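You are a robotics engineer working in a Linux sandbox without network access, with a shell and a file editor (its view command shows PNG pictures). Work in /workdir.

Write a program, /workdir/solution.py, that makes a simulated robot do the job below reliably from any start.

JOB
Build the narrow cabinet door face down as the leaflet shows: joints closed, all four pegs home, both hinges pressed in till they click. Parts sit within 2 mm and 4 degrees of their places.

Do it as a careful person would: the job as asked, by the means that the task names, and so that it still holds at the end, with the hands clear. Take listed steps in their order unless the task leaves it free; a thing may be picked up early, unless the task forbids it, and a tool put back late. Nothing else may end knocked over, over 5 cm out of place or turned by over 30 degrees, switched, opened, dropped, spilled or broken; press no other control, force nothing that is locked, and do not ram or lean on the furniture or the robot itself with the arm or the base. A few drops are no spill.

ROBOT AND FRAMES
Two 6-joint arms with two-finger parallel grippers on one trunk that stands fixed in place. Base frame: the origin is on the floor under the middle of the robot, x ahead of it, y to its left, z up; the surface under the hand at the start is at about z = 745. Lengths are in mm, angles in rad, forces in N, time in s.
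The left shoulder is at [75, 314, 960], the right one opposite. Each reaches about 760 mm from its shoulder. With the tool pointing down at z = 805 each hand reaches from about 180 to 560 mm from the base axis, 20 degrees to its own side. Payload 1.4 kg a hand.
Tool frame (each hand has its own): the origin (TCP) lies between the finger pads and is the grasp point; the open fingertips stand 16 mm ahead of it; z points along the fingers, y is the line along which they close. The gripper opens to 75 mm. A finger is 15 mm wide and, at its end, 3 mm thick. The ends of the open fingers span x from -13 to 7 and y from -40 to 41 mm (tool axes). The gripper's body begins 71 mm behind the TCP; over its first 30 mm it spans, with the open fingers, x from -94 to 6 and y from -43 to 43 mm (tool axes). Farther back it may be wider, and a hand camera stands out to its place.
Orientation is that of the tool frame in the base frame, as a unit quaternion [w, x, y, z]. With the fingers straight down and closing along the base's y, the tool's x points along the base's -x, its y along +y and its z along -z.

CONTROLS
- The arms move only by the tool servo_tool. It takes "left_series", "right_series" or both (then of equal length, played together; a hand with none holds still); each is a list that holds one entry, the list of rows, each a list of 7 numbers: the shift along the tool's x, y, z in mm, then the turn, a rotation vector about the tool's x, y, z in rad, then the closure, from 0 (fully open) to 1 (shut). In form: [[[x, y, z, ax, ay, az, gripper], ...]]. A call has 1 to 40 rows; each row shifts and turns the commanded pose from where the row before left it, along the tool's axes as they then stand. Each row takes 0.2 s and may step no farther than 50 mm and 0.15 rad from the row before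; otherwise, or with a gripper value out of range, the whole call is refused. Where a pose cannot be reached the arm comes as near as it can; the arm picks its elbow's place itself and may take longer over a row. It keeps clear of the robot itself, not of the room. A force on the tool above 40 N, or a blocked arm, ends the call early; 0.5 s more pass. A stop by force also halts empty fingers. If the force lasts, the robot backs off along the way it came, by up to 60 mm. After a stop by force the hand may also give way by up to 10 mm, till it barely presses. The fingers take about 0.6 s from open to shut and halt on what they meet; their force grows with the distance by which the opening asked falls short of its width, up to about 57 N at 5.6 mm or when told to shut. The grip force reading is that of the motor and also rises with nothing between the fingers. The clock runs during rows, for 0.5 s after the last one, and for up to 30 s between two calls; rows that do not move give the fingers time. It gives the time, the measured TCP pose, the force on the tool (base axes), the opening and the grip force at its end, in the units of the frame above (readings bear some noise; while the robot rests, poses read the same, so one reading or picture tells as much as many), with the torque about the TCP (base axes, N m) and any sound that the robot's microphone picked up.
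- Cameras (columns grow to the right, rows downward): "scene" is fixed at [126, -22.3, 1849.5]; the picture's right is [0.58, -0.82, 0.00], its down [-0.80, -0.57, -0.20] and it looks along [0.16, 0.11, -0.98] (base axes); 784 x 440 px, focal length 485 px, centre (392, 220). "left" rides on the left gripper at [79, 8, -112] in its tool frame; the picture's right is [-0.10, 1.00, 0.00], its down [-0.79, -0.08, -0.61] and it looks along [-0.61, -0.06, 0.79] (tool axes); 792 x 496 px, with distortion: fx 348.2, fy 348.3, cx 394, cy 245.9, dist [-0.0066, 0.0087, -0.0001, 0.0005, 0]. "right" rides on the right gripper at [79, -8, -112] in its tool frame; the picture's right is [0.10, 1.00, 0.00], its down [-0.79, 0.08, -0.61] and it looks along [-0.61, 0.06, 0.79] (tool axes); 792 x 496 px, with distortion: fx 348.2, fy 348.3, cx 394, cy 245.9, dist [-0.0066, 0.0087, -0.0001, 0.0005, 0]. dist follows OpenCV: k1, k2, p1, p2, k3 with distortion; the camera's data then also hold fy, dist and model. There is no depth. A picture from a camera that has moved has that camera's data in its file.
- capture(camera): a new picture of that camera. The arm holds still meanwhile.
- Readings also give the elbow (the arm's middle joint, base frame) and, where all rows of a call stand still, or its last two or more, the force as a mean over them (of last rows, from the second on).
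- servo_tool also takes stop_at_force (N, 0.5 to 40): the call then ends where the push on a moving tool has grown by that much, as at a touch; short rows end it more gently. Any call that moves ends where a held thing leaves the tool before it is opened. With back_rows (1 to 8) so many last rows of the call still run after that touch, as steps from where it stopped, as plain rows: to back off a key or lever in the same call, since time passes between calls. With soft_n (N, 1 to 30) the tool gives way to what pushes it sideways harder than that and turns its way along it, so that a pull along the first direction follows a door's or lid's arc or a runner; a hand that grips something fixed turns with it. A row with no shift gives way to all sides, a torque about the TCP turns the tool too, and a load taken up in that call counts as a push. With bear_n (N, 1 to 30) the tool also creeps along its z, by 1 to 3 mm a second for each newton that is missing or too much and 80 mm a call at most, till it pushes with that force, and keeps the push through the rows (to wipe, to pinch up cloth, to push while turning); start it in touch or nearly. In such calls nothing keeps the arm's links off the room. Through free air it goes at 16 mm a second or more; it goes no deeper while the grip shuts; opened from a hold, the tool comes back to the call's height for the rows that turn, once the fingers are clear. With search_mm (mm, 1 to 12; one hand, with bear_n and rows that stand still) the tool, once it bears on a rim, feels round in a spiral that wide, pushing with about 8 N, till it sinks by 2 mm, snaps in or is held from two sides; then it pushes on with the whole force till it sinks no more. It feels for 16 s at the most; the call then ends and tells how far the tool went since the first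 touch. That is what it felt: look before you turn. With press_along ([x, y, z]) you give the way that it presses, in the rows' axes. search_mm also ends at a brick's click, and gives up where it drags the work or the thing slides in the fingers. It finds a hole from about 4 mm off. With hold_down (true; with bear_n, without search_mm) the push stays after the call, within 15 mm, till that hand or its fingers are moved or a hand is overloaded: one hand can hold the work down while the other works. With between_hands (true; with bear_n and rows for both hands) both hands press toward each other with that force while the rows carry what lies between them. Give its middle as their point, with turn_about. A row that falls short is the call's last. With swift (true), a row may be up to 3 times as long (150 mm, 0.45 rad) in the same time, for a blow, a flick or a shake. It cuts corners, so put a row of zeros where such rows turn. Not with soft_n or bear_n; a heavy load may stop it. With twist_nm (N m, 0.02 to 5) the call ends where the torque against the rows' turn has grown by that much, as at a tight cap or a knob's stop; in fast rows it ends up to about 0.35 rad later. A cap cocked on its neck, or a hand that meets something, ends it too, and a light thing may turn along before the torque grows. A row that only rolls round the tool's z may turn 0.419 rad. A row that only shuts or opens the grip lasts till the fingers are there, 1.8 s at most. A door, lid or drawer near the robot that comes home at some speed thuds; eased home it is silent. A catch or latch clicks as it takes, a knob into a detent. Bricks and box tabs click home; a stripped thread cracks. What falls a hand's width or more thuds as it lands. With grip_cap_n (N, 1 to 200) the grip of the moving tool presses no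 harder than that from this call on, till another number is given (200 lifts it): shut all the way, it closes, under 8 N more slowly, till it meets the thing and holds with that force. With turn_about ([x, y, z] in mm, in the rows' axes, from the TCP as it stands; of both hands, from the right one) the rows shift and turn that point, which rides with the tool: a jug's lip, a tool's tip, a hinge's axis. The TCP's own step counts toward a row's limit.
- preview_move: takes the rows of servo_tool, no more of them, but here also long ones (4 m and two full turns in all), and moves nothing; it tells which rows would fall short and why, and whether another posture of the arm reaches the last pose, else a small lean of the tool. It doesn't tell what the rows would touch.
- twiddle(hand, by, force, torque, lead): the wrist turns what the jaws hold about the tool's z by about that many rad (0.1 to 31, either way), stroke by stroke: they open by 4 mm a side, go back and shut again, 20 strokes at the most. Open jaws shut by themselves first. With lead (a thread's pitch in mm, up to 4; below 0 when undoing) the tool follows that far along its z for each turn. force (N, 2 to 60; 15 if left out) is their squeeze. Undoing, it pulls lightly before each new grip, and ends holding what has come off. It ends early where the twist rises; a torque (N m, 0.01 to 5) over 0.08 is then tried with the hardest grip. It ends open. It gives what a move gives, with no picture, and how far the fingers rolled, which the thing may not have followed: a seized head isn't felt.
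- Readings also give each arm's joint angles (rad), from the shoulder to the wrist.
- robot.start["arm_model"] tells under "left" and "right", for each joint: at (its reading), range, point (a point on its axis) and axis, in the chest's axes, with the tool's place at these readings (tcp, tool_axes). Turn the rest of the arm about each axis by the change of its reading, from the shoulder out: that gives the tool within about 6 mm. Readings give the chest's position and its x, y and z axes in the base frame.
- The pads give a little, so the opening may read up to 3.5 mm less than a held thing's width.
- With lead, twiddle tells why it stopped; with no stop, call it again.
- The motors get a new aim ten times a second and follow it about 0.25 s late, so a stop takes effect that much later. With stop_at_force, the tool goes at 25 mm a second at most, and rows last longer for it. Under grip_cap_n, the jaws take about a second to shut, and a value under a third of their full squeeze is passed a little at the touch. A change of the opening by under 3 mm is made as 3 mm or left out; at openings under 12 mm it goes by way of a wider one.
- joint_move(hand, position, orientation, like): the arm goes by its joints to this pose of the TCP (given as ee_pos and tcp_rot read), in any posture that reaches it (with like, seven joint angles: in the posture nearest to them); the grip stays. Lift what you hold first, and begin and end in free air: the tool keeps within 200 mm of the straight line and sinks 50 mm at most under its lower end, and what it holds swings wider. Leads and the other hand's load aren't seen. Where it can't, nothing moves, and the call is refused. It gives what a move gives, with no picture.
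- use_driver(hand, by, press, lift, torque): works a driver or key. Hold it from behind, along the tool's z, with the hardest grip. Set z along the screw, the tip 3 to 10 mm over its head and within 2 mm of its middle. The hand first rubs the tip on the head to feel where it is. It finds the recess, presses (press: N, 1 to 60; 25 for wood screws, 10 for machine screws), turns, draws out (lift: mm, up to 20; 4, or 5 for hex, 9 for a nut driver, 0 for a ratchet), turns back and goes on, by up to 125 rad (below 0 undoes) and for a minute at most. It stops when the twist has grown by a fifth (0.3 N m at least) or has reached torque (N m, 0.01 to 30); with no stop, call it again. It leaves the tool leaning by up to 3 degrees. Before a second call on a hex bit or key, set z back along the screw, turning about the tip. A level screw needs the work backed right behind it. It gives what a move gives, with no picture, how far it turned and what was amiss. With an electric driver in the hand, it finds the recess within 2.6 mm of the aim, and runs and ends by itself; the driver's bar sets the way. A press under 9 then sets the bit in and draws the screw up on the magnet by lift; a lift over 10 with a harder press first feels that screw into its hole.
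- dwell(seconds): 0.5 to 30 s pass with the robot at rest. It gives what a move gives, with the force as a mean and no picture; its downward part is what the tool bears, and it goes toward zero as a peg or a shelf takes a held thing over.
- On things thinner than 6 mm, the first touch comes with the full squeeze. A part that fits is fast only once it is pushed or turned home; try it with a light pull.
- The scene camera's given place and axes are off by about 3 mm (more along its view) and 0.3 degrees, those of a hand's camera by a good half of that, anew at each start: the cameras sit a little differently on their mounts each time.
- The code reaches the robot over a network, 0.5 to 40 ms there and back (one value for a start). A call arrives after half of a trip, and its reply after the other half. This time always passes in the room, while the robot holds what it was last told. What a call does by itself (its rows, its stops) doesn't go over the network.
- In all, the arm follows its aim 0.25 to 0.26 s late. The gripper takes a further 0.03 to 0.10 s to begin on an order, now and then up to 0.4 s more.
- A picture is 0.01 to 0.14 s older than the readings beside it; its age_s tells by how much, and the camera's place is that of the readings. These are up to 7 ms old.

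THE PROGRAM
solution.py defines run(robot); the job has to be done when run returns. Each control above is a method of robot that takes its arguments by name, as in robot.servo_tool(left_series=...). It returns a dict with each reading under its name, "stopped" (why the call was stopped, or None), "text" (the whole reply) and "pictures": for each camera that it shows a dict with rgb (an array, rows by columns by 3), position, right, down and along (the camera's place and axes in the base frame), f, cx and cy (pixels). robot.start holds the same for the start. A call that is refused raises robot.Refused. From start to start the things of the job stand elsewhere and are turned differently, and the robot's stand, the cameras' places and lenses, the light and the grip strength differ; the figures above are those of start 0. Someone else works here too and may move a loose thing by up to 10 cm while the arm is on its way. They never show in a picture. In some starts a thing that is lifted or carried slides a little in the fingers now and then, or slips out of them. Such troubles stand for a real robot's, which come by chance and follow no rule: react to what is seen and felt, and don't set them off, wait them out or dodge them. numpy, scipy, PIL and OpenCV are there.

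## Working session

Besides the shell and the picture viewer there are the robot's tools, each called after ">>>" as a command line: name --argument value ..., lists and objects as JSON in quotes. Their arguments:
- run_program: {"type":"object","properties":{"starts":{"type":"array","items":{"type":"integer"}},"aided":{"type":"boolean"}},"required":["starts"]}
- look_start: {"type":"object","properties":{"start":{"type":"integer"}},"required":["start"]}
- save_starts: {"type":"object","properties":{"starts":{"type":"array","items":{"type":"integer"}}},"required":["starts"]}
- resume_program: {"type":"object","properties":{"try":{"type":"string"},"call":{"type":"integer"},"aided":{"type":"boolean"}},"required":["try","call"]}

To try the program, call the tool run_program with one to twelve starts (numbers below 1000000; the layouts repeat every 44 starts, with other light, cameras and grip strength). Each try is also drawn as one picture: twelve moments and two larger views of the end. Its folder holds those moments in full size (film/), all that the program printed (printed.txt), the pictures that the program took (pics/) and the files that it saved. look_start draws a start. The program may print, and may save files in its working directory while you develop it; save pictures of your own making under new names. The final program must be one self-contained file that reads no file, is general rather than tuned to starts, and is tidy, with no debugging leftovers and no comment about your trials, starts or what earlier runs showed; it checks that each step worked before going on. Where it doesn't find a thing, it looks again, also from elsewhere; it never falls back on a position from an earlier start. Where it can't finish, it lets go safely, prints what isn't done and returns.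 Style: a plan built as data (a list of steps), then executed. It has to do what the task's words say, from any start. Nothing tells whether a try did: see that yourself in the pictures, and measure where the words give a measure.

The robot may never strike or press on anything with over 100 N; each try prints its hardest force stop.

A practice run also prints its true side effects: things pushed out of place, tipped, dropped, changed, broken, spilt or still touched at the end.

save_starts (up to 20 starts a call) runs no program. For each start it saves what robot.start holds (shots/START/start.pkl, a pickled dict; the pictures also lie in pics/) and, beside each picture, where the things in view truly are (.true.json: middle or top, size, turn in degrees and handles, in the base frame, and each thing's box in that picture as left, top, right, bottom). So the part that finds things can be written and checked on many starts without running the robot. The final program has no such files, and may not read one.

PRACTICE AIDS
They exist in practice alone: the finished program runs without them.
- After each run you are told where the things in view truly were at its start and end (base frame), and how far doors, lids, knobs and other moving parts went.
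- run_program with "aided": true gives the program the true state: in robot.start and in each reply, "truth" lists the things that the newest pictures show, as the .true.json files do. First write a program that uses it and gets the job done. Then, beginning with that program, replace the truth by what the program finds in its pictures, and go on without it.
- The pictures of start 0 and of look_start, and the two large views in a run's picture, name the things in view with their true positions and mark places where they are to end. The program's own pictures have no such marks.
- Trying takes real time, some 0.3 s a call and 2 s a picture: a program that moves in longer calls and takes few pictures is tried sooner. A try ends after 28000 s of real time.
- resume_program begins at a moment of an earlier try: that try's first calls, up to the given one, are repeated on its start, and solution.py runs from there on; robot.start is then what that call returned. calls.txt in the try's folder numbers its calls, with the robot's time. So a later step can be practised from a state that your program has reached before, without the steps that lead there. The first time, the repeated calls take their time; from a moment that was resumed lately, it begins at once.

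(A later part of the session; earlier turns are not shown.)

```bash
cd /workdir; cat src/p7_parts.py src/p8_hands.py
```

```text
from p6_shop import *
# ---------------------------------------------------------------- the parts and how they are gripped


class Grip:
    """A tool pose in a part's frame, with the part's width between the fingers."""

    def __init__(self, yaw, pitch, centre, depth, width, cost):
        R = rz(yaw) @ ry(pitch) @ DOWN
        self.T = pose(R, np.array(centre) + R @ (depth * FINGER_AXIS - FINGERTIP))
        self.width, self.cost = width, cost


def flat_grips(yaw, width, height, shifts):
    """Grips from above on a part that lies on the board, with the fingertips just over the board."""
    grips = []
    for flip, pitch, shift in itertools.product((0, np.pi), np.arange(-40, 41, 10) * DEG, shifts):
        depth = (height - 3.0 - 6.5 * abs(np.sin(pitch))) / -(ry(pitch) @ DOWN @ FINGER_AXIS)[2]
        grips.append(Grip(yaw + flip, pitch, rz(yaw) @ (shift, 0, height), depth, width, (pitch / 0.6) ** 2 + (shift / 30) ** 2))
    return grips


def hinge_grips():
    """Grips on the hinge's arm, and across its cup for where the arm cannot be got at."""
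    holds = ((58, 11), (58, 5), (66, 4), (50, 5), (42, 6.5), (34, 5))
    grips = [Grip(flip, pitch * DEG, (1, 0, height), depth, 16, (11 - depth) / 10)
             for flip in (0, np.pi) for pitch in range(-150, 151, 10) for height, depth in holds]
    grips += [Grip(flip, pitch * DEG, (0, 0, 3), 3, 35, 5) for flip in (0, np.pi) for pitch in range(-130, 131, 10)]
    return [grip for grip in grips if clearance(hand_body(grip.width + 4), grip.T, HINGE, np.eye(4)) > 1.0]


def peg_grips():
    """Grips on the peg's upper end, and shallow slanting ones for a peg that lies on its side."""
    holds = [(pitch, 31, 7 - abs(pitch) / 25, (pitch / 35) ** 2) for pitch in range(-50, 51, 10)]
    holds += [(side * pitch, 29, depth, 4) for side in (1, -1) for pitch, depth in ((45, -2.2), (52, -1.2), (60, -0.3))]
    return [Grip(yaw * DEG, pitch * DEG, (0, 0, height), depth, 8, cost) for yaw in range(0, 360, 15) for pitch, height, depth, cost in holds]


def door_parts():
    def around(span, step):
        return np.arange(0, span, step) * DEG

    level = np.eye(4)
    stile = flat_grips(np.pi / 2, 52, 10, (0, -20, 20, -40, 40))
    rail = flat_grips(0, 52, 10, (0,)) + [Grip(yaw, pitch * DEG, (0, 0, 19), 4.5 - abs(pitch) / 12, 48, 6)
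                                          for yaw in (np.pi / 2, -np.pi / 2) for pitch in (-20, 0, 20)]
    hinge, hinge_rests = hinge_grips(), [(level, around(360, 30)), (pose(ry(-105 * DEG), (0, 0, 21)), around(360, 15))]
    peg, peg_rests = peg_grips(), [(level, [0]), (pose(ry(np.pi / 2), (0, 0, 4)), around(180, 15))]
    parts = [Thing('bored stile', BORED_STILE, 0.5, 1.5, [(level, around(360, 4))], 2, stile),
             Thing('plain stile', PLAIN_STILE, 0.4, 1.6, [(level, around(360, 4))], 2, stile),
             Thing('panel', PANEL, 0.5, 0.6, [(level, around(360, 5))], 1, flat_grips(np.pi / 2, 59, 9, (0, -20, 20)))]
    parts += [Thing('rail', RAIL, 0.47, 0.3, [(level, around(180, 12))], 2, rail) for _ in range(2)]
    parts += [Thing('hinge', HINGE, 0.3, 0.6, hinge_rests, 1, hinge) for _ in range(2)]
    return parts + [Thing('peg', PEG, 0.35, 0.0, peg_rests, 1, peg) for _ in range(4)]
from p7_parts import *
# ---------------------------------------------------------------- picking up, carrying and setting down

SNUG, ROOMY, WIDE = 9, 15, 22
CAREFUL = (0.7, 0.7, 0.7, 0.012, 0.012, 0.012)
GRASPED = variances(0.7, 0.7, 0.3, 0.004, 0.004, 0.008)
PINCHED = variances(1, 1, 0, 0, 0, 0.015)
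SET_DOWN = variances(2, 2, 0.1, 0.001, 0.001, 0.03)
SPARE_SPOTS = list(itertools.product((-90, -130, -170, -210), range(-300, 301, 60)))


class Hands(Shop):
    """Chooses grips and arms, and moves things from place to place, by way of spare spots where one grip won't do."""

    # ---- choosing

    def rough_costs(self, thing, places):
        """For each place, arm and grip: how awkward that is for the joints."""
        tools = np.array(places)[:, None] @ np.array([grip.T for grip in thing.grips])
        lowest = (tools[..., 2, :3] @ hand_body(0).corners.T).min(-1) + tools[..., 2, 3]
        floor = np.array([min(BOARD_Z, apply(T, thing.shape.corners)[:, 2].min()) for T in places])
        costs = []
        for arm in self.arms:
            q = np.array([self.chart.rough_joints(arm.hand, at(z=z) @ tools) for z in (0, 45)])
            room = np.nan_to_num(np.minimum(q - np.maximum(JOINT_LOW, (-9, -9, 0.45, -9, -9, -9)), JOINT_HIGH - q), nan=-1).min(0)
            cost = 2 * np.exp(-room / 0.15).sum(-1) + [grip.cost for grip in thing.grips]
            costs.append(np.where((room.min(-1) > 0.09) & (lowest > floor[:, None] + 0.5), cost, np.inf))
        return np.concatenate(costs, 1)

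    def leeway(self, thing, T, grip, spare=SNUG):
        """How near the open hand comes to other things on its way down to this grip."""
        body, tool = hand_body(min(75, grip.width + spare)), T @ grip.T
        if self.room(body, tool, [(self.bench.T, GROUND)], 2) < 0.5:
            return 0.0
        others = self.clutter(thing)
        return min(self.room(body, raised(tool, z), others, 12) for z in (0, 15, 35))

    def spare_places(self, thing):
        """Where the thing may be let go on the board, each with the place in which it then comes to rest."""
        places = []
        for (rest, _), (x, y), yaw in itertools.product(thing.rests, SPARE_SPOTS, np.arange(0, 360, 30) * DEG):
            if thing.shape is PEG and (yaw or tilt_of(rest)):
                continue
            T = at(yaw=yaw) @ rest
            T[:2, 3] += (x, y) - apply(T, thing.shape.middle)[:2]
            if self.on_board(thing, self.bench.T @ T, 4):
                places.append((T, T))
                if thing.shape is HINGE and not tilt_of(rest):
                    places.append((T @ at(x=-16) @ pose(ry(-15 * DEG)) @ at(x=16), T))
        return places

    def is_free(self, thing, T, room=12):
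        return self.room(thing.shape, T, self.clutter(thing), room) >= room

    def choose(self, thing, goals, most):
        """The cost and the first move of the easiest way to any goal: arm, grip, and the goal or else a spare place.

        A goal is a list of places that the thing has to pass in one grip.
        """
        spare, count = self.spare_places(thing), len(thing.grips)
        drops = [self.bench.T @ drop for drop, _ in spare]
        rests = [self.bench.T @ rest for _, rest in spare]
        tables = {'start': ([[thing.T]], self.rough_costs(thing, [thing.T])),
                  'goal': ([[place.T for place in goal] for goal in goals],
                           np.array([self.rough_costs(thing, [place.T for place in goal]).max(0) for goal in goals])),
                  'drop': ([[T] for T in drops], self.rough_costs(thing, drops)),
                  'rest': ([[T] for T in rests], self.rough_costs(thing, rests))}
        start, goal, drop, rest = (costs for _, costs in tables.values())
        for grip in thing.snags:
            start += np.tile([4 * np.exp(-np.linalg.norm(gap(grip.T, other.T) * (1, 1, 1, 30, 30, 30)) / 8) for other in thing.grips], 2)
        checked = set()
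        for _ in range(1500):
            held, links = [start[0]], []
            for _ in range(most):
                down = held[-1] + drop
                up = down.min(1)[:, None] + 4 + rest
                held.append(up.min(0))
                links.append((up.argmin(0), down.argmin(1)))
            totals = np.array(held)[:, None] + goal
            hops, g, k = np.unravel_index(totals.argmin(), totals.shape)
            if np.isinf(totals.min()):
                break
            way = [('goal', g, k)]
            for spots, grips in links[:hops][::-1]:
                way += [('rest', spots[k], k), ('drop', spots[k], grips[spots[k]])]
                k = grips[spots[k]]
            way.append(('start', 0, k))
            fresh = [entry for entry in way if entry not in checked]
            if not fresh:
                target = goals[g] if not hops else [Place(self.bench, T) for T in spare[way[-2][1]]]
                return totals.min(), self.arms[k // count], thing.grips[k % count], target, not hops
            for table, row, k in fresh:
                checked.add((table, row, k))
                places, costs = tables[table]
                if table == 'drop' and not self.is_free(thing, places[row][0]):
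                    costs[row] = np.inf
                    continue
                room = min(self.leeway(thing, T, thing.grips[k % count]) for T in places[row])
                cost = 8 * np.exp((1 - room) / 2.5) if room >= 1 else np.inf
                for twin in (k % count, k % count + count):
                    costs[row, twin] += cost
                    checked.add((table, row, twin))
        return np.inf, None, None, None, False

    # ---- handling

    def lift_for(self, thing, tool):
        """How far the hand has to rise for its fingertips to be over the thing."""
        return apply(thing.T, thing.shape.corners)[:, 2].max() - apply(tool, FINGERTIP)[2]

    def reach(self, arm, T):
        q = arm.joints(T, 0.02)
        if q is None:
            raise OutOfReach('the %s arm cannot reach that far' % arm.hand)
        self.travel(arm, q)

    def take(self, arm, thing, grip):
        spare = max((WIDE, ROOMY, SNUG), key=lambda spare: min(spare / 2, self.leeway(thing, thing.T, grip, spare)))
        lift = self.lift_for(thing, thing.T @ grip.T)
        thing.snags.append(grip)
        self.open(arm, grip.width + spare)
        self.reach(arm, raised(thing.T @ grip.T, lift + 22))
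        for height in (lift + 5, 0):
            self.make_sure(thing, thing in self.look(arm, thing).seen, 'is not where it was')
            arm.straight(raised(thing.T @ grip.T, height))
        arm.settle(thing.T @ grip.T, (1.2, 1.2, 0.8, 0.015, 0.015, 0.015), FINGERTIP, tries=5)
        self.make_sure(thing, np.linalg.norm(arm.miss(thing.T @ grip.T, FINGERTIP)[:3]) < 3.5, 'is not reached by the fingers')
        arm.grip(0)
        self.chart.loosen(thing, PINCHED)
        self.make_sure(thing, -5 < arm.opening - grip.width < 2.5, 'is not between the fingers')
        seen = thing in self.look(arm, thing).seen or thing.shape is PEG
        note('took', thing.name, arm.hand, seen, arm.opening, arm.miss(thing.T @ grip.T, FINGERTIP) * (1, 1, 1, 57, 57, 57))
        self.make_sure(thing, seen and np.linalg.norm(arm.miss(thing.T @ grip.T, FINGERTIP)[:3]) < 5, 'has dodged the fingers')
        arm.load, arm.hold, arm.width = thing, inv(arm.tool) @ thing.T, arm.opening
        thing.slack = GRASPED * (1 if thing.shape.bright else 4)
        if not thing.joined:
            arm.straight(raised(arm.tool, 24))
            self.check_load(arm)
        thing.snags.clear()

    @staticmethod
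    def make_sure(thing, holds, trouble):
        if not holds:
            thing.missed = True
            raise Setback('the %s %s' % (thing.name, trouble))

    def open(self, arm, opening):
        if abs(arm.opening - min(opening, 75)) > 3:
            arm.grip(opening)

    def check_load(self, arm):
        """Looks at the load, which has to be in the hand still and, unless it is small and dark, plain to see."""
        view = self.look(arm)
        if not arm.holds or arm.load.shape.bright and arm.load not in view.seen:
            raise Setback('the %s is not safe in the hand' % arm.load.name)

    def tool_for(self, arm, place):
        return place.T @ inv(arm.hold)

    def steer(self, arm, place, point, tolerance, way=UP, looks=3):
        """Brings a point of the load to its place, and looks again until the pictures agree."""
        for _ in range(looks):
            arm.settle(self.tool_for(arm, place), tolerance, apply(arm.hold, point), way)
            self.check_load(arm)
            if abs(arm.astray(self.tool_for(arm, place), tolerance, apply(arm.hold, point), way)[0]).max() < 1.3:
                return True
        return False

    def lower(self, arm, place, height=20):
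        """Carries the load over its place and down to just above it."""
        self.reach(arm, self.tool_for(arm, place.moved(z=height)))
        self.check_load(arm)
        arm.straight(self.tool_for(arm, place.moved(z=3)))

    def let_go(self, arm, spare, rest=None, spread=SET_DOWN):
        """Opens the hand and lifts it clear; rest is where the load will settle. Returns whether it is seen there."""
        thing, T = arm.load, arm.tool @ arm.hold
        if rest:
            self.chart.tie(thing, rest.base, spread, rest.offset)
        elif thing.shape.bright:
            self.chart.put(thing, at(*T[:2, 3], BOARD_Z, yaw_of(T)), spread)
        else:
            self.chart.put(thing, T, variances(1, 1, 2, 0.02, 0.02, 0.02))
        arm.load = None
        arm.grip(arm.opening + spare + 2)
        arm.straight(raised(arm.tool, self.lift_for(thing, arm.tool) + 15), free=False)
        if not arm.in_step:
            arm.resync()
        return self.watch(arm, thing)

    def touch_down(self, arm, drop, rest):
        arm.straight(self.tool_for(arm, drop.moved(z=3)))
        arm.settle(self.tool_for(arm, drop.moved(z=2)), (2, 2, 1, 0.015, 0.015, 0.03), arm.hold[:3, 3])
        arm.straight(self.tool_for(arm, drop.moved(z=-0.5)), free=False)
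        return self.let_go(arm, SNUG, rest)

    def set_down(self, arm, drop, rest):
        thing = arm.load
        self.reach(arm, self.tool_for(arm, drop.moved(z=20)))
        self.check_load(arm)
        self.make_sure(thing, self.touch_down(arm, drop, rest) or self.confirm(thing), 'did not stay where it was put')

    def fetch(self, things, goals):
        """Gets the handiest of some things into a hand that can take it along a goal; returns the arm and that goal."""
        for _ in range(6):
            ways = [(*self.choose(thing, goals, 0 if thing.joined else 3), thing) for thing in things]
            cost, arm, grip, target, final, thing = min(ways, key=lambda way: way[0])
            if np.isinf(cost):
                raise Setback('no grip takes the %s to its place' % thing.name)
            note('fetch', thing.name, arm.hand, cost, final, self.in_door(thing.T)[:3, 3], tilt_of(thing.T) / DEG, 'grip', grip.T[:3, 3], grip.T[:3, 2])
            self.take(arm, thing, grip)
            if final:
                return arm, target
            self.set_down(arm, *target)
            things = [thing]
        raise Setback('the %s keeps coming to lie wrong' % thing.name)

    def move_aside(self, thing, zone):
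        """Sets the thing down on a spare spot outside a zone of the bench."""
        rests = [Place(self.bench, rest) for drop, rest in self.spare_places(thing) if drop is rest]
        goals = [[rest] for rest in rests if clearance(thing.shape, rest.offset, zone, np.eye(4), 12) >= 12 and self.is_free(thing, rest.T, 25)]
        arm, (rest,) = self.fetch([thing], goals)
        self.set_down(arm, rest, rest)

    def unload(self, arm):
        """Leaves what the hand holds in its joint, or else on the nearest free spot, level if the hand can do that."""
        thing = arm.load
        if thing.joined:
            return self.let_go(arm, 5)
        self.rise(arm, apply(thing.T, thing.shape.corners)[:, 2].min(), 24)
        here = inv(self.bench.T) @ thing.T
        rest = thing.rest_like(here)
        heading = np.arctan2(here[1, 2], here[0, 2]) if thing.shape is PEG and tilt_of(rest) else yaw_of(here)
        spots = sorted([tuple(here[:2, 3])] + SPARE_SPOTS, key=lambda spot: np.linalg.norm(spot - here[:2, 3]))
        for R, (x, y), turn in itertools.product((rz(heading) @ rest[:3, :3], here[:3, :3]), spots, (0, -0.6, 0.6)):
            place = Place(self.bench, pose(rz(turn) @ R, (x, y, -(thing.shape.corners @ R[2]).min())))
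            tool = self.tool_for(arm, place)
            if self.on_board(thing, place.T, 15) and self.is_free(thing, place.T) and all(
                    arm.joints(raised(tool, z)) is not None for z in (0, 45)) and self.room(
                    hand_body(arm.opening + SNUG), tool, self.obstacles(), 1) > -1:
                self.reach(arm, raised(tool, 20))
                self.look(arm)
                return self.touch_down(arm, place, place)
        self.shove(arm, raised(arm.tool, -150), -UP, 2, arm.hold[:3, 3], 6.0)
        arm.ease(-UP)
        self.let_go(arm, SNUG)
        thing.missed = True

    @staticmethod
    def rise(arm, z, height):
        """Lifts the hand straight up till what is now at z is height over the board, or as far as the arm reaches."""
        for share in (1, 0.6, 0.3):
            above = raised(arm.tool, share * max(0, BOARD_Z + height - z))
            if arm.joints(above, 0.015) is not None:
                return arm.straight(above, free=False)

    def free_hands(self):
        """After a setback: sets down what is held, notes what was lost, and lifts the hands clear."""
        for arm in self.arms:
            if arm.hand in self.parked:
                continue
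            arm.follow([arm.q + arm.give], free=False)
            if arm.holds:
                self.unload(arm)
            elif arm.load:
                lost, arm.load = arm.load, None
                lost.missed = True
            if arm.opening < 74 and arm.closure > 0.95:
                arm.grip(arm.opening + SNUG)
            self.rise(arm, apply(arm.tool, FINGERTIP)[2], 90)
            if not arm.in_step:
                arm.resync()

    # ---- pushing

    def shove(self, arm, tool, way, most, point, step=3.0, enough=0.4):
        """Moves along way toward the pose tool, pressing harder while it sticks; returns how far it stays short."""
        force, aside = 0.0, np.zeros(3)
        for _ in range(60):
            miss = arm.miss(tool, point)[:3]
            short = miss @ way
            across = miss - short * way
            note('shove', short, force, (arm.miss(tool, point) * (1, 1, 1, 1000, 1000, 1000)).round(1), aside, arm.force)
            if short < enough or force > most:
                break
            astray = np.linalg.norm(across) > 1.3 and np.linalg.norm(aside) < 1.5
            aside = aside + 0.15 * across if astray else aside * (0.5 if across @ aside < np.linalg.norm(aside) else 1)
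            ahead = 0 if astray else min(step, short + 0.5)
            arm.straight(at(*way * (ahead - short)) @ tool, force=way * force + aside, point=point, free=False, pace=8.0)
            gained = short - arm.miss(tool, point)[:3] @ way
            if not astray:
                force = force * 1.35 + 1.0 if gained < 0.3 * ahead else force * 0.6 if gained > 1.3 * ahead else force
        return short

    def push(self, edge, distance, most, spread=70):
        """Pushes a part's edge by distance along its x, with the backs of the spread fingers."""
        options = []
        for arm, pitch in itertools.product(self.arms, np.arange(-40, -14, 5) * DEG):
            R = ry(pitch) @ DOWN
            offset = pose(R, -R @ FINGER[2] * (1, 1, 0) - R @ FINGERTIP * UP + 5.5 * UP)
            tools = [edge.T @ at(x=x, z=z) @ offset for x, z in ((-6, 30), (-6, 0), (distance, 0))]
            joints = [arm.joints(T, 0.1) for T in tools]
            room = min(self.room(hand_body(spread), T, self.clutter(), 10) for T in tools[:2])
            if all(q is not None for q in joints) and room > 1.5:
                options.append((abs(pitch + 0.55) - room / 20 + np.exp(-(joints[2][2] - 0.5) / 0.3), arm, offset))
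        if not options:
            raise Setback('no room to push')
        _, arm, offset = min(options, key=lambda option: option[0])
        self.open(arm, spread)
        self.reach(arm, edge.T @ at(x=-6, z=30) @ offset)
        self.look(arm)
        arm.straight(edge.T @ at(x=-6) @ offset)
        arm.settle(edge.T @ at(x=-6) @ offset, (1.5, 1.5, 1, 0.02, 0.02, 0.012), FINGERTIP)
        way = edge.T[:3, 0]
        self.shove(arm, edge.T @ at(x=distance) @ offset, way, most, FINGERTIP, 4.0)
        arm.ease(way, 3)
        arm.straight(at(*(-5 * way + 30 * UP)) @ arm.tool, free=False)
        return arm
```

```bash
cd /workdir; cat src/p9_job.py; cat devrun.py
```

```text
from p8_hands import *
# ---------------------------------------------------------------- the job

DOOR_ZONE = Body([box((-185, 30), (-168, 168), (0, 80))], 10)
MOST_TRIES = 8
PUSHED = variances(5, 2, 0.1, 0.001, 0.001, 0.02)
IN_HOLE = variances(0.2, 0.2, 2, 0.01, 0.01, 0.001)


class Job(Hands):
    def __init__(self, robot):
        super().__init__(robot, door_parts())
        self.bored, self.plain, self.panel = self.things[:3]
        self.rails, self.hinges, self.pegs = self.things[3:5], self.things[5:7], self.things[7:]
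        self.views, self.passed, self.tries, self.left = [], set(), collections.Counter(), []

    def on_bench(self, x, y, z=10.0):
        return apply(self.bench.T, (x, y, z))

    def first_look(self, arm):
        """Looks for the bored stile from high above, before anything is known of the arm's errors."""
        side = SIDE[arm.hand]
        guesses = [at(x, y, BOARD_Z, yaw) for x in (440, 500, 560, 620) for y in (-80, 50, 180) for yaw in (-0.08, 0, 0.08)]
        for x, y, z, pitch in ((370, 40 + 90 * side, 940, -25), (340, 40 + 30 * side, 980, -12), (420, 40 + 150 * side, 970, -32)):
            self.travel(arm, inverse(arm.hand, pose(ry(pitch * DEG) @ DOWN, (x, y, z))))
            view = self.picture(arm)
            fit = locate(view, BORED_STILE, guesses, variances(60, 60, 40, 0.12, 0.12, 0.12), 90, (), 12)
            fit = refine(view, BORED_STILE, fit.T, fit.T, variances(60, 60, 40, 0.12, 0.12, 0.12), (), (12, 8, 5, 3, 2, 2))
            if fit.score < 0.65 or fit.shown < 0.5:
                continue
            if not self.bored.known:
                self.chart.put(self.bored, at(*fit.T[:2, 3], BOARD_Z, yaw_of(fit.T)), FLAT + variances(60, 60, 0, 0, 0, 0))
                self.chart.tie(self.bench, self.bored, variances(1, 1, 0.05, 0.0003, 0.0003, 0.003))
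                self.bored.known = self.bench.known = True
            self.chart.update(view, self.bored, fit)
            self.measure(view, self.bench)
            return
        raise Setback('the bored stile is not to be seen')

    def calibrate(self, hand):
        arm = self.arms[hand == 'left']
        side = SIDE[hand]
        self.first_look(arm)
        views = []
        for y, distance, toward in ((40, 300, (-0.5, -0.4, 0.8)), (100, 260, (-0.4, 0.5, 0.8)), (0, 240, (-0.8, 0.2, 0.55))):
            views.append(self.look_at(self.on_bench(0, y * side), distance, arms=[arm], toward=unit(np.array(toward) * (1, side, 1)), unlike=views))
        spots = {'left': ((-190, 120), (-190, 340), (0, 360)), 'right': ((-190, -130), (-190, -300), (-50, -290))}[hand]
        for x, y in spots:
            self.views.append(self.look_at(self.on_bench(x, y), 330, arms=[arm], toward=unit(np.array([-0.3, 0, 1.0]))))

    def survey(self):
        for hand in ('right', 'left'):
            self.calibrate(hand)
        for peg, (x, y) in zip(self.pegs, PEG_STORE):
            self.chart.tie(peg, self.bench, variances(1, 1, 0.3, 0.01, 0.01, 0.001), at(x, y))
            peg.known, peg.missed = True, False
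        for thing in [self.panel, self.plain] + self.rails + self.hinges:
            self.spot(self.views, thing)
        self.views = []

    def refresh(self):
        for thing in self.things:
            if thing.missed and not thing.seat:
                self.find(thing)

    def loose(self, things):
        """Those of the things that are still to be fitted; if none of them has been found, they are sought anew."""
        things = [thing for thing in things if not thing.joined]
        found = [thing for thing in things if thing.known] or [thing for thing in things[:1] if self.find(thing)]
        if not found:
            raise Setback('the part is not to be found')
        return found

    def choice(self, things, seat, reach):
        """The one of several like things that has entered this joint, or else the loose ones."""
        return [thing for thing in things if thing.joined and np.linalg.norm(self.off(thing, seat)[:2]) < reach] or self.loose(things)

    def in_door(self, T):
        return inv(self.bored.T) @ T

    def stir(self):
        """Allows for the door having been pushed, and its parts against each other."""
        parts = [self.bored] + [thing for thing in self.resting() if thing.joined and not thing.seat]
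        self.chart.jolt(parts, STIRRED)
        for thing in parts:
            self.chart.loosen(thing, STIRRED / 9)

    def report(self):
        note('door', *['%s %s %.1f;' % (t.name[:3], self.in_door(t.T)[:3, 3].round(1), yaw_of(self.in_door(t.T)) / DEG) for t in self.things if t.joined and not t.seat], 'stile', (inv(self.bench.T) @ self.bored.T)[:3, 3].round(1))

    def make_room(self, xs, ys, *but):
        zone = Body([box(xs, ys, (0, 80))], 10)
        for thing in self.resting(self.bored, *but):
            if not thing.joined and clearance(thing.shape, thing.T, zone, self.bench.T, 1) < 0:
                self.move_aside(thing, DOOR_ZONE)

    @staticmethod
    def off(thing, seat):
        """How far a thing lies from a seat, along the axes of the seat's base."""
        return gap(seat.offset, inv(seat.base.T) @ thing.T)

    def miss(self, things, seats, *tolerance):
        """How many tolerances the best placed of the things lies from the nearest of the seats."""
        return min([np.inf] + [abs(self.off(thing, seat) / tolerance).max() for thing in things if thing.known for seat in seats])

    # ---- the bored stile

    def bored_miss(self):
        if self.panel.seat:
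            return 0.0
        return self.miss([self.bored], [Place(self.bench, at(x=2))], 7, 12, 3, 0.05, 0.05, 0.035)

    def lay_bored(self):
        self.make_room((-62, 30), (-168, 168))
        if self.miss(self.loose([self.bored]), [Place(self.bench, at(x=-12))], 18, 11, 3, 0.05, 0.05, 0.12) > 1:
            arm, (place,) = self.fetch([self.bored], [[Place(self.bench, at(x=-12))]])
            self.set_down(arm, place, place)
        x = (inv(self.bench.T) @ self.bored.T)[0, 3]
        arm = self.push(Place(self.bench, at(x - 26)), 8 - x, 5)
        self.chart.tie(self.bored, self.bench, PUSHED, at(x=5))
        self.watch(arm, self.bored)

    # ---- the rails

    def rail_seat(self, side):
        return Place(self.bored, at(-50, 124 * side, 0, np.pi * (side < 0)))

    def rail_miss(self, side):
        return self.miss(self.rails, [self.rail_seat(side)], 1.6, 1.5, 2, 0.05, 0.05, 0.035)

    def fit_rail(self, side):
        seat = self.rail_seat(side)
        rail = min(self.choice(self.rails, seat, 60), key=lambda rail: np.linalg.norm(self.off(rail, seat)[:2]))
        before, tip = seat.moved(-32, -2 * side), (52 * side, 0, 9.5)
        self.make_room((-145, -26), (80 * side, 168 * side), rail)
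        views = []
        while rail.groove < 1.2 and not rail.joined and len(views) < 4:
            side_on = rail.T[:3, 1] * (-1) ** len(views) * -np.sign(rail.T[0, 1] + 1e-9)
            views.append(self.inspect(rail, 170, side_on + UP, views))
        arm, _ = self.fetch([rail], [[before, seat]])
        if not rail.joined:
            self.lower(arm, before)
            self.steer(arm, before.moved(z=1.2), tip, (1.5, 0.7, 0.7, 0.012, 0.012, 0.01))
        point, (ahead, left) = apply(arm.hold, tip), self.bored.T[:3, :2].T
        rail.joined = True
        arm.straight(self.tool_for(arm, seat.moved(-25, -2 * side)), 3.0, free=False, pace=4.0)
        for outward in (0.7, 1.8, -0.5):
            self.shove(arm, self.tool_for(arm, seat.moved(-25, outward * side)), left * side, 1.5, point)
            self.shove(arm, self.tool_for(arm, seat.moved(7, 0.5 * outward * side)), ahead, 8, point)
            arm.ease(ahead)
            self.stir()
            self.check_load(arm)
            off = self.off(rail, seat)
            note('depth', off)
            if off[0] > -10:
                break
            arm.straight(self.tool_for(arm, seat.moved(-25, off[1])), free=False)
        self.let_go(arm, WIDE)
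        self.report()
        tell('rail', 'bored')

    # ---- the panel

    def panel_seats(self):
        return [Place(self.bored, at(-50, 0, 0, yaw)) for yaw in (0, np.pi)]

    def panel_miss(self):
        return self.miss([self.panel], self.panel_seats(), 2.2, 2.5, 2, 0.05, 0.05, 0.03)

    def enter_panel(self):
        self.make_room((-162, -26), (-112, 112), self.panel)
        goals = [[seat.moved(-60), seat.moved(-22)] for seat in self.panel_seats()]
        arm, (before, inside) = self.fetch([self.panel] if self.panel.joined else self.loose([self.panel]), goals)
        if self.panel.joined:
            arm.straight(self.tool_for(arm, before.moved(z=0.5)), 4.0, free=False, pace=6.0)
        else:
            self.lower(arm, before)
        self.steer(arm, before.moved(z=1.2), (0, 0, 9), (1.5, 0.7, 0.7, 0.004, 0.012, 0.008))
        ahead = self.bored.T[:3, 0]
        arm.straight(self.tool_for(arm, before.moved(z=-0.5)), free=False)
        self.panel.joined = True
        self.shove(arm, self.tool_for(arm, inside.moved(z=-0.5)), ahead, 3, arm.hold[:3, 3], enough=2)
        arm.ease(ahead)
        self.stir()
        self.let_go(arm, 6)
        self.report()
        tell('rail', 'bored', 'panel')

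    def has_entered(self, thing, x):
        return thing.joined and not thing.missed and self.in_door(thing.T)[0, 3] > x

    def push_home(self, thing, half, x, beyond, most):
        """Pushes a part that has entered its joints on to x, and beyond that if the door gives way."""
        T = self.in_door(thing.T)
        arm = self.push(Place(self.bored, at(T[0, 3] - half, T[1, 3])), x - T[0, 3] + beyond, most)
        self.chart.tie(thing, self.bored, PUSHED, at(x, T[1, 3], 0, np.pi * (T[0, 0] < 0)))
        self.stir()
        self.watch(arm, thing)
        self.report()
        tell('rail', 'stile', 'panel')

    def fit_panel(self):
        if not self.has_entered(self.panel, -85):
            self.enter_panel()
        if self.has_entered(self.panel, -85):
            self.push_home(self.panel, 29.5, -50, 0, 4)

    # ---- the plain stile

    def plain_miss(self):
        return self.miss([self.plain], [Place(self.bored, at(-100, 0, 0, np.pi))], 1.4, 2, 2, 0.05, 0.05, 0.01)

    def enter_plain(self):
        self.make_room((-182, -74), (-160, 160), self.plain)
        goal = [Place(self.bored, at(x, 0, 0, np.pi)) for x in (-132, -116)]
        arm, _ = self.fetch([self.plain] if self.plain.joined else self.loose([self.plain]), [goal])
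        if self.plain.joined:
            arm.straight(self.tool_for(arm, goal[0].moved(z=0.5)), 4.0, free=False, pace=6.0)
        else:
            self.lower(arm, goal[0])
        tips = [apply(self.in_door(rail.T), (-52 * np.sign(self.in_door(rail.T)[0, 0]), 0, 0)) for rail in self.rails]
        note('tips', tips)
        before, inside = (place.moved(y=np.mean(tips, 0)[1]) for place in goal)
        self.steer(arm, before.moved(z=1.2), (0, 0, 9), (1.5, 0.4, 0.7, 0.005, 0.012, 0.005))
        ahead = self.bored.T[:3, 0]
        self.plain.joined = True
        for aside in (0, 1, -1, 2, -2):
            arm.settle(self.tool_for(arm, before.moved(2, aside, 0.3)), (1.5, 0.4, 0.8, 0.006, 0.015, 0.006), arm.hold[:3, 3], free=False)
            self.shove(arm, self.tool_for(arm, inside.moved(y=aside, z=-0.3)), ahead, 4, arm.hold[:3, 3], enough=1)
            arm.ease(ahead)
            self.stir()
            self.check_load(arm)
            self.report()
            if self.has_entered(self.plain, -119):
                break
        self.let_go(arm, 5)
        self.report()

    def fit_plain(self):
        if not self.has_entered(self.plain, -120):
            self.enter_plain()
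        if self.has_entered(self.plain, -120):
            for thing in self.rails + [self.panel]:
                seats = self.panel_seats() if thing is self.panel else [self.rail_seat(side) for side in (1, -1)]
                thing.seat = min(seats, key=lambda seat: np.linalg.norm(self.off(thing, seat)))
            self.push_home(self.plain, 26, -100, 10, 12)

    # ---- pegs and hinges

    def find_hole(self, arm, seat, rim, twist):
        """Sets the load's end into its hole, whose rim lies so high over the seat."""
        thing = arm.load
        note('hold', arm.hand, arm.hold[:3, 3], rotvec(arm.tool[:3, :3] @ DOWN) / DEG)
        self.lower(arm, seat.moved(z=rim + 1), 16)
        for _ in range(4):
            fall = arm.fall(arm.hold[:3, 3])
            over = seat.moved(*(rim * UP - 3 * fall) @ seat.base.T[:3, :3])
            ok = self.steer(arm, over, (0, 0, 0), (0.35, 0.35, 1.2, 0.02, 0.02, twist), fall)
            note('over', ok, self.off(thing, over), arm.hold[:3, 3], np.sqrt(np.diag(thing.slack))[:3])
            arm.stoop(self.off(thing, seat)[2] - rim + 4, arm.hold[:3, 3])
            note('stooped', self.off(thing, seat), arm.force)
            self.shove(arm, self.tool_for(arm, seat.moved(z=rim - 7)), -UP, 4, arm.hold[:3, 3], 2.5)
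            arm.ease(-UP)
            self.check_load(arm)
            note('touch', self.off(thing, seat), arm.hold[:3, 3])
            if self.off(thing, seat)[2] < rim - 2.5:
                thing.joined = True
                return
            arm.straight(raised(arm.tool, 3))
        raise Setback('the %s does not find its hole' % thing.name)

    def seated_miss(self, things, seat):
        return 0.0 if any(thing.seat and np.linalg.norm(self.off(thing, seat)[:3]) < 1 for thing in things) else np.inf

    def peg_seat(self, stile, side):
        return Place(self.bored, at(-12, 124 * side, 3)) if stile == 'bored' else Place(self.plain, at(-12, -124 * side, 3))

    def peg_miss(self, *hole):
        return self.seated_miss(self.pegs, self.peg_seat(*hole))

    def fit_peg(self, *hole):
        seat = self.peg_seat(*hole)
        pegs = self.choice(self.pegs, seat, 10)
        if pegs[0].joined:
            self.push_home(self.plain, 26, -100, 10, 12)
        goals = [[Place(seat.base, seat.offset @ at(z=z, yaw=yaw * DEG)) for z in (20, 0)] for yaw in range(0, 360, 15)]
        arm, (_, seat) = self.fetch(pegs, goals)
        peg = arm.load
        if not peg.joined:
            self.find_hole(arm, seat, 16, 0.05)
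        for force in (7, 13, 19):
            self.shove(arm, self.tool_for(arm, seat.moved(z=-3)), -UP, 4, arm.hold[:3, 3], 3.0)
            arm.press(force, arm.hold[:3, 3])
            arm.ease(-UP, 0)
            self.stir()
            self.check_load(arm)
            height = self.off(peg, seat)[2]
            note('pressed', force, self.off(peg, seat), arm.hold[:3, 3])
            if height < 1.5:
                break
        seen = self.let_go(arm, SNUG, seat.moved(z=max(height, 0)), IN_HOLE)
        note('left', seen, self.off(peg, seat))
        tell('peg', 'stile')
        if self.off(peg, seat)[2] < 2:
            peg.seat = seat

    def hinge_seat(self, side):
        return Place(self.bored, at(3.5, 62 * side, 8))

    def hinge_miss(self, side):
        return self.seated_miss(self.hinges, self.hinge_seat(side))

    def fit_hinge(self, side):
        seat = self.hinge_seat(side)
        arm, _ = self.fetch(self.choice(self.hinges, seat, 15), [[seat.moved(z=15), seat]])
        hinge, arm.heard = arm.load, ''
        if not hinge.joined:
            self.find_hole(arm, seat, 11, 0.012)
        try:
            self.shove(arm, self.tool_for(arm, seat.moved(z=-2)), -UP, 4, arm.hold[:3, 3], 3.0)
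            for force in (9, 14, 19, 25, 30):
                if not arm.clicked:
                    arm.press(force, arm.hold[:3, 3])
                    note('press', force, self.off(hinge, seat), arm.force, arm.heard, arm.reply['stopped'])
        finally:
            hinge.seat = seat if arm.clicked else None
        arm.ease(-UP)
        self.stir()
        if not hinge.seat:
            self.check_load(arm)
            arm.straight(self.tool_for(arm, seat.moved(z=25)), 3.0, free=False, pace=6.0)
            hinge.joined = False
            raise Setback('the hinge does not click')
        self.let_go(arm, SNUG)
        tell('hinge', 'stile')

    # ---- carrying out a plan

    def attempt(self, action, *args, recoveries=3):
        """Runs an action and returns whether it worked; after a setback, frees the hands."""
        try:
            action(*args)
            return True
        except (Setback, self.robot.Refused) as trouble:
            print('Setback: %s' % trouble)
            note('SETBACK %s' % trouble)
        if recoveries:
            self.attempt(self.free_hands, recoveries=recoveries - 1)
        return False

    def undone(self, plan):
        """The steps from the first one that is not done; one that has passed its check is allowed more slack."""
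        for k, step in enumerate(plan):
            if step.miss(self, *step.args) > (3 if step in self.passed else 1):
                self.passed.discard(step)
                return plan[k:]
            if step not in self.passed: note('PASSED', step.name); checkpoint(step)
            self.passed.add(step)
        return []

    def advance(self, plan):
        self.refresh()
        self.left = self.undone(plan)
        for step in self.left[:1]:
            self.tries[step] += 1
            if self.tries[step] <= MOST_TRIES:
                note('STEP', step.name, self.tries[step], step.miss(self, *step.args))
                step.do(self, *step.args)

    def execute(self, plan):
        """Works at the first step that is not done, till all are done or one has failed too often; returns the rest."""
        self.left = plan
        if any(self.attempt(self.survey) for _ in range(3)):
            for _ in range(5 * len(plan)):
                if self.left and self.tries[self.left[0]] <= MOST_TRIES:
                    self.attempt(self.advance, plan)
        for arm in self.arms:
            any(self.attempt(self.park, arm) for _ in range(2))
        return self.left


Step = collections.namedtuple('Step', 'name miss do args')

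PLAN = [Step('bored stile against the fence', Job.bored_miss, Job.lay_bored, ()),
        Step('left rail', Job.rail_miss, Job.fit_rail, (1,)),
        Step('right rail', Job.rail_miss, Job.fit_rail, (-1,)),
        Step('panel', Job.panel_miss, Job.fit_panel, ()),
        Step('plain stile', Job.plain_miss, Job.fit_plain, ()),
        Step('far left peg', Job.peg_miss, Job.fit_peg, ('bored', 1)),
        Step('far right peg', Job.peg_miss, Job.fit_peg, ('bored', -1)),
        Step('near right peg', Job.peg_miss, Job.fit_peg, ('plain', -1)),
        Step('near left peg', Job.peg_miss, Job.fit_peg, ('plain', 1)),
        Step('left hinge', Job.hinge_miss, Job.fit_hinge, (1,)),
        Step('right hinge', Job.hinge_miss, Job.fit_hinge, (-1,))]


def run(robot):
    left = Job(robot).execute(PLAN)
    print('Not done: ' + ', '.join(step.name for step in left) if left else 'The door is built.')
"""dev harness: logs calls and views, saves checkpoints"""
import sys,pickle,time,os,traceback,copyreg,io
sys.path.insert(0,'/workdir/src')
import numpy as np
np.set_printoptions(precision=2,suppress=True,linewidth=200)
import p9_job as M
from p9_job import *
from dev import truth_pose
class Tap:
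    def __init__(self,robot):
        self.r=robot; self.start=robot.start; self.Refused=robot.Refused; self.n=0; self.truth=robot.start.get('truth'); self.log=[]; self.pic=None; self.all={}; self.time=0
    def __getattr__(self,name):
        if name.startswith('__'): raise AttributeError(name)
        f=getattr(self.r,name)
        def call(**k):
            r=f(**k); self.n+=1
            if name=='capture':
                self.truth=r.get('truth'); self.pic=r['pictures'][k['camera']]
            else:
                self.time=r.get('time',self.time); self.log.append((self.n,name,{a:b for a,b in r.items() if a not in('pictures','truth')}))
            return r
        return call
SHARED={k:v for k,v in vars(M).items() if isinstance(v,Body)}
class P(pickle.Pickler):
    def persistent_id(s,o):
        if isinstance(o,Tap): return 'tap'
        if isinstance(o,Body):
            for k,v in SHARED.items():
                if v is o: return k
class U(pickle.Unpickler):
    def persistent_load(s,k): return s.tap if k=='tap' else SHARED[k]
STATE={}
def hook(J,tap):
    shots=STATE.setdefault('shots',[]); STATE['J']=J; STATE['tap']=tap
    pic,look=type(J).picture,type(J).look
    def picture(self,arm):
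        v=pic(self,arm); p=dict(tap.pic); p['rgb']=cv2.imencode('.png',p['rgb'])[1]
        v.shot=dict(n=tap.n,pic=p,truth=tap.truth,arm=v.arm,q=v.q,effort=v.effort,opening=arm.opening,camera=v.camera,tool=v.tool,things=[],wanted=[]); shots.append(v.shot); return v
    def look_(self,arm,*w):
        before={t:t.T for t in self.things}
        v=look(self,arm,*w); self.chart.aim(v)
        v.shot.update(camera=v.camera,tool=v.tool,wanted=[self.things.index(t) for t in w],things=[(t.name,(v.tool@arm.hold if t is arm.load else t.T),v.seen[t].score if t in v.seen else None,t is arm.load) for t in self.things+[self.bench] if t.known]); return v
    type(J).picture=picture; type(J).look=look_
def save(name):
    J,tap=STATE['J'],STATE['tap']; views=J.views; J.views=[]
    with open(name+'.ckpt','wb') as f: P(f).dump((J,tap.n))
    J.views=views; note('ckpt',name,'call',tap.n)
def begin(robot,ckpt=None):
    tap=Tap(robot)
    if ckpt:
        u=U(open(ckpt,'rb')); u.tap=tap; J,tap.n=u.load()
        fresh=door_parts()
        for a in J.things: a.snags=getattr(a,'snags',[])
        for a,b in zip(J.things,fresh): a.grips,a.rests,a.least,a.weight=b.grips,b.rests,b.least,b.weight
    else: J=Job(tap)
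    hook(J,tap); return J,tap
def end():
    tap=STATE['tap']
    pickle.dump(dict(shots=STATE['shots'],start=dict(tap.start),log=tap.log),open('log.pkl','wb'))
    open('notes.txt','w').write('\n'.join(NOTES)+'\n')
NOTES=[]
def note(*a):
    if 'tap' not in STATE: return
    NOTES.append('[%d] '%STATE['tap'].n+' '.join(('%.2f'%x if isinstance(x,float) else str(x)) for x in a))
    if not isinstance(STATE['tap'].r.start,dict) or STATE['tap'].r.start: open('notes.txt','a').write(NOTES[-1]+'\n')
import builtins; builtins.note=note
def truths():
    out={}
    for s in STATE['shots']:
        for t in s['truth'] or []: out[(t['name'],tuple(t['centre']))]=t
    return list(out.values())
def cheat(J):
    T=truths(); A=J.bored.T@inv([truth_pose(t) for t in T if 'bored' in t['name']][0])
    for key,ths in (('plain',[J.plain]),('panel',[J.panel]),('rail',J.rails),('hinge',J.hinges)):
        for th,t in zip(ths,[t for t in T if key in t['name']]):
            J.chart.put(th,A@truth_pose(t),variances(2,2,2,.05,.05,.03) if key=='hinge' else variances(2,2,.1,.001,.001,.02)); th.known=True
def survey(J):
    J.spot=lambda *a: None; J.survey(); del J.spot; cheat(J)
def tell(*keys):
    tap=STATE['tap']; note('TRUTH',*['%s %s y%d t%d;'%(t['name'].split()[-2][:5]+t['name'].split()[-1][:3],[int(c) for c in t['centre']],t['yaw']+90,t['tilt']) for t in tap.truth or [] if any(k in t['name'] for k in keys)])
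builtins.tell=tell
builtins.checkpoint=lambda step: save('s%d'%(PLAN.index(step)))
```

```bash
cd /workdir; ls runs | tail -20; for s in 0 9 13 17 30 41; do echo == $s; grep -h END runs/028_start$s/notes.txt; tail -1 runs/028_start$s/calls.txt; ls runs/028_start$s/pics | wc -l; done; cat nt.sh; cat jl.py; nproc; free -g
```

```text
020_start0
021_start0
022_start0
023_start1
024_start0
025_start0
025_start3
025_start30
025_start41
025_start42
025_start9
026_start3
027_start3
028_start0
028_start13
028_start17
028_start30
028_start41
028_start9
029_start13
== 0
[1397] END ['left hinge', 'right hinge'] time 2951.70 cpu 792.51
1397 2951.7 s joint_move
758
== 9
[380] END ['plain stile', 'far left peg', 'far right peg', 'near right peg', 'near left peg', 'left hinge', 'right hinge'] time 732.60 cpu 150.12
380 732.6 s joint_move
172
== 13
[635] END [] time 1046.50 cpu 202.02
635 1046.5 s joint_move
264
== 17
[1199] END ['near right peg', 'near left peg', 'left hinge', 'right hinge'] time 2654.20 cpu 404.76
1199 2654.2 s joint_move
676
== 30
[405] END ['plain stile', 'far left peg', 'far right peg', 'near right peg', 'near left peg', 'left hinge', 'right hinge'] time 636.40 cpu 134.68
405 636.4 s joint_move
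134
== 41
[322] END ['plain stile', 'far left peg', 'far right peg', 'near right peg', 'near left peg', 'left hinge', 'right hinge'] time 587.10 cpu 111.10
322 587.1 s joint_move
158
#!/bin/bash
# notes without shove lines
for r in "$@"; do echo "== $r"; grep -v -e ' shove ' -e '^ *[~^]' -e 'ckpt' /workdir/runs/$r/notes.txt | grep -v '^  File "solution' | cut -c1-230 | tail -${N:-40}; done
import sys,pickle,numpy as np
np.set_printoptions(precision=3,suppress=True,linewidth=200)
run=sys.argv[1].replace('_','_start'); a,b=map(int,sys.argv[2:4]); h=sys.argv[4]; h={'l':'left','r':'right'}[h]
for n,name,r in pickle.load(open(f'/workdir/runs/{run}/log.pkl','rb'))['log']:
    if a<=n<=b: print(n,r[h+'_ee_pos'],np.array(r[h+'_joint angles'])[[0,1,3,4,5,6]],np.round(r.get(h+'_mean force',r[h+'_ft_force'])),r[h+'_opening'],(r['stopped'] or '')[:70],r.get('heard',''),[l[:150] for l in r['text'].split('\n') if 'short' in l or 'near' in l])
2
               total        used        free      shared  buff/cache   available
Mem:               3           0           3           0           0           3
Swap:              0           0           0
```

```bash
cd /workdir; grep -v shove runs/028_start13/notes.txt | grep -v TRUTH | cut -c1-210 | head -150
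```

```text
[32] find plain stile True
[34] find panel True
[38] find rail True
[40] PASSED bored stile against the fence
[40] ckpt s0 call 40
[40] STEP left rail 1 130.05
[42] fetch rail left 0.75 True [-128.62  -71.      0.07] 0.01 grip [-3.    0.   19.68] [ 0.17  0.   -0.98]
[54] took rail left True 51.10 [ 0.4  -0.12  0.16 -0.36 -0.21  0.05]
[91] depth [-0.03 -0.05  0.25 -0.    0.   -0.  ]
[94] door rai [-50.2 123.8   0.1] -0.3; stile [ 5.4 -0.6  0. ]
[94] PASSED left rail
[94] ckpt s1 call 94
[94] STEP right rail 1 100.48
[94] fetch rail right 2.95 True [-210.77 -186.45   -0.08] 0.01 grip [ 1.7 -0.  18.7] [ 0.  0. -1.]
[103] took rail right True 51.20 [ 0.3   0.    0.37  0.05 -0.1  -0.36]
[137] depth [-0.81  0.17  0.91 -0.    0.01 -0.  ]
[140] door rai [ -50.4 -124.1    0.1] -180.0; rai [-50.1 123.9   0.1] -0.3; stile [ 5.4 -0.9  0.1]
[140] PASSED right rail
[140] ckpt s2 call 140
[140] STEP panel 1 113.58
[140] fetch panel right 3.06 True [ -50.71 -283.96    0.09] 0.01 grip [-0.   -2.87 19.68] [ 0.    0.17 -0.98]
[147] took panel right True 58.10 [ 0.12 -0.14 -0.25  0.19 -0.2   0.19]
[176] door pan [-72.4  -1.1   0.1] 0.2; rai [ -50.1 -124.5    0.1] -179.8; rai [-50.3 122.5   0.1] -0.1; stile [ 5.6 -0.7  0.1]
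[205] door pan [-48.7  -1.9  -0. ] -0.6; rai [ -50.2 -124.     0. ] -180.0; rai [-50.5 122.7   0. ] 0.3; stile [ 5.6 -0.5  0.1]
[205] PASSED panel
[205] ckpt s3 call 205
[205] STEP plain stile 1 207.68
[205] fetch plain stile left 8.80 False [-124.12  415.37    0.4 ] 7.48 grip [ 0.   1.7 18.7] [ 0.  0. -1.]
[214] took plain stile left True 52.20 [-0.12 -0.06  0.   -0.01 -0.06  0.02]
[225] fetch plain stile left 4.54 True [-215.    119.94   -0.02] 0.04 grip [-0.   -3.   19.68] [ 0.    0.17 -0.98]
[234] took plain stile left True 51.70 [-0.43 -0.51  0.22  0.3   0.04 -0.18]
[239] tips [array([-102.43, -123.74,   -0.03]), array([-102.35,  122.78,   -0.07])]
[261] door pla [-113.3   -1.3    0.4] -179.9; pan [-49.4  -1.7   0. ] -0.5; rai [ -50.5 -123.8    0. ] 179.9; rai [-50.3 123.   -0. ] 0.3; stile [ 5.5 -0.7  0.1]
[264] door pla [-113.5   -1.    -0. ] -179.9; pan [-49.4  -1.7   0. ] -0.6; rai [ -50.5 -123.8    0. ] 179.9; rai [-50.3 123.   -0. ] 0.3; stile [ 5.6 -0.7  0.1]
[301] door pla [-99.8  -0.7  -0. ] 179.9; stile [ 6.3 -0.8  0.1]
[301] PASSED plain stile
[301] ckpt s4 call 301
[301] STEP far left peg 1 inf
[301] fetch peg left 0.86 True [-56.41 280.78  -0.05] 0.06 grip [-3.09  0.   40.  ] [ 0.17  0.   -0.98]
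[316] took peg left True 6.60 [ 1.35  0.43  0.8  -0.16 -0.12  0.37]
[318] hold left [ 2.26  0.34 39.37] [ 0.15 -9.68  0.06]
[331] over True [-0.38  0.35 -0.91 -0.01  0.    0.02] [ 2.19  0.43 39.38] [0.63 0.3  0.61]
[334] stooped [-0.05  0.53 13.33 -0.01  0.01  0.02] [ 0.73  0.87 -2.62]
[337] touch [-0.19  0.55  6.87  0.    0.01  0.  ] [ 2.19  0.43 39.38]
[348] pressed 7 [ 0.64  0.26 -0.64 -0.   -0.   -0.  ] [ 2.19  0.43 39.38]
[351] left True [ 0.    0.01 -0.02 -0.    0.    0.  ]
[351] PASSED far left peg
[351] ckpt s5 call 351
[351] STEP far right peg 1 inf
[351] fetch peg left 3.78 True [ -5.53 281.77  -0.08] 0.05 grip [-5.4  -5.4  38.36] [ 0.45  0.45 -0.77]
[360] took peg left True 6.40 [ 0.44  0.34  0.32 -0.05 -0.34  0.44]
[362] hold left [17.9  -0.44 34.46] [ 15.53 -38.22  43.09]
[373] over True [ 0.15 -0.41 -0.05  0.    0.01 -0.02] [18.02 -0.47 36.12] [1.39 0.28 2.79]
[376] stooped [-0.23  0.05 13.91  0.01  0.02 -0.02] [ 1.58 -1.66 -1.5 ]
[379] touch [0.84 1.1  6.06 0.   0.01 0.  ] [17.93 -0.46 36.4 ]
[388] pressed 7 [ 1.85 -0.95 -1.17 -0.   -0.   -0.  ] [17.93 -0.46 36.4 ]
[391] left True [ 2.41  1.19 -0.11 -0.    0.   -0.  ]
[391] PASSED far right peg
[391] ckpt s6 call 391
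[391] STEP near right peg 1 inf
[391] fetch peg left 2.28 True [ -3.75 236.93  -0.07] 0.05 grip [-3.27  3.27 39.73] [ 0.24 -0.24 -0.94]
[400] took peg left True 6.60 [ 0.03  0.86 -0.13  0.27  0.37 -0.06]
[402] hold left [ 9.26  0.37 38.7 ] [ -7.88 -19.3  -44.05]
[416] over True [-0.2  -0.18  0.67  0.01  0.01  0.01] [ 9.14  0.23 38.69] [0.55 0.27 0.6 ]
[419] stooped [ 1.41 -1.49 14.7  -0.   -0.   -0.  ] [ 0.49 -0.31 -2.55]
[425] touch [-0.53 -0.91  9.36  0.   -0.    0.  ] [ 9.14  0.24 38.69]
[434] pressed 7 [-0.75 -0.16 -0.71  0.    0.    0.  ] [ 9.14  0.24 38.69]
[437] left True [-0.06 -0.06 -0.36  0.   -0.   -0.  ]
[437] PASSED near right peg
[437] ckpt s7 call 437
[437] STEP near left peg 1 inf
[437] fetch peg left 0.78 True [-55.34 236.27  -0.06] 0.05 grip [-0.8  -1.39 40.02] [ 0.  0. -1.]
[446] took peg left True 6.60 [-0.59 -0.83  0.27 -0.04  0.05 -0.21]
[448] hold left [-0.76  0.19 39.74] [ 0.12 -0.05 60.46]
[456] over True [-0.16 -0.02  0.02  0.    0.01  0.03] [-0.83  0.3  39.74] [0.6  0.36 0.6 ]
[458] stooped [ 2.18  0.06 10.06  0.   -0.01  0.02] [ 0.55  0.26 -0.71]
[461] touch [ 1.16 -0.84 10.04  0.   -0.   -0.  ] [-0.83  0.28 39.74]
[474] pressed 7 [ 0.39  0.22 -0.41  0.    0.   -0.  ] [-0.82  0.25 39.75]
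[477] left True [ 0.01 -0.   -0.23  0.    0.   -0.  ]
[477] PASSED near left peg
[477] ckpt s8 call 477
[477] STEP left hinge 1 inf
[477] fetch hinge left 5.50 False [-125.95  303.34   21.72] 103.97 grip [ 9.43  0.   46.61] [-0.94  0.   -0.34]
[485] took hinge left True 17.30 [ 0.17 -1.5  -0.02 -0.16 -0.08 -0.01]
[494] fetch hinge right 0.21 True [-216.03  242.11   -0.05] 0.05 grip [-4.79  0.   59.2 ] [ 0.77  0.   -0.64]
[508] took hinge right True 17.30 [-0.72  0.46 -0.09 -0.19  0.05 -0.13]
[510] hold right [42.05  0.79 42.19] [ 38.14 -37.59  83.39]
[525] over True [-0.33  0.26 -0.54 -0.01  0.02 -0.  ] [43.71  0.52 43.15] [0.65 0.22 1.11]
[528] stooped [-0.91  1.27  6.08 -0.02  0.02  0.  ] [ 0.26  0.84 -0.79]
[531] touch [-0.51  1.8   3.79  0.    0.    0.  ] [43.7   0.47 43.04]
[540] press 9 [-0.73  0.81  1.89 -0.   -0.    0.  ] [  1.12   1.15 -11.54]  None
[541] press 14 [-0.05  0.94  1.41  0.   -0.    0.  ] [  1.51   0.99 -17.26]  None
[542] press 19 [ 4.    2.44  7.7   0.01 -0.02 -0.01] [  1.45   1.76 -21.79]  stopped in row 7 (right hand): the arm was blocked; the commanded pose is now the measured one
[543] press 25 [18.25  0.7  -5.09 -0.02 -0.13 -0.05] [ 12.49   8.73 -16.82] snap None
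[548] PASSED left hinge
[548] ckpt s9 call 548
[548] STEP right hinge 1 inf
[548] fetch hinge left 8.51 False [ 46.15 264.65  22.88] 105.01 grip [12.58  0.   68.75] [-0.98  0.   -0.17]
[561] took hinge left True 17.30 [ 1.27 -3.35  1.74  0.41  0.24  2.07]
[572] fetch hinge right 0.20 True [-220.83  240.84   -0.06] 0.04 grip [-4.79  0.   59.2 ] [ 0.77  0.   -0.64]
[584] took hinge right True 17.30 [-0.55  0.87  0.59 -0.22  0.28  0.45]
[586] hold right [41.19  0.74 41.92] [ 38.6  -38.5   83.77]
[609] over False [-0.88 -1.88 -0.56 -0.01  0.01 -0.  ] [42.74  0.25 42.12] [0.47 0.23 0.84]
[612] stooped [-1.76 -1.04 10.46 -0.01  0.01 -0.01] [ 0.81  0.47 -2.69]
[620] touch [ 0.28  0.24  2.83 -0.    0.   -0.  ] [42.79  0.19 41.96]
[625] press 9 [ 1.28  1.99  0.01  0.   -0.    0.  ] [ 2.23  1.71 -9.99]  None
[626] press 14 [ 0.45  1.06 -2.33  0.    0.    0.  ] [  2.01   0.66 -15.2 ]  None
[627] press 19 [ 6.12  1.85  4.24  0.01 -0.02 -0.  ] [  1.8    1.17 -20.47]  stopped in row 7 (right hand): the arm was blocked; the commanded pose is now the measured one
[628] press 25 [17.    0.47 -5.88 -0.02 -0.08 -0.02] [ 15.99   7.12 -19.83] snap None
[633] PASSED right hinge
[633] ckpt s10 call 633
[635] END [] time 1046.50 cpu 202.02
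```

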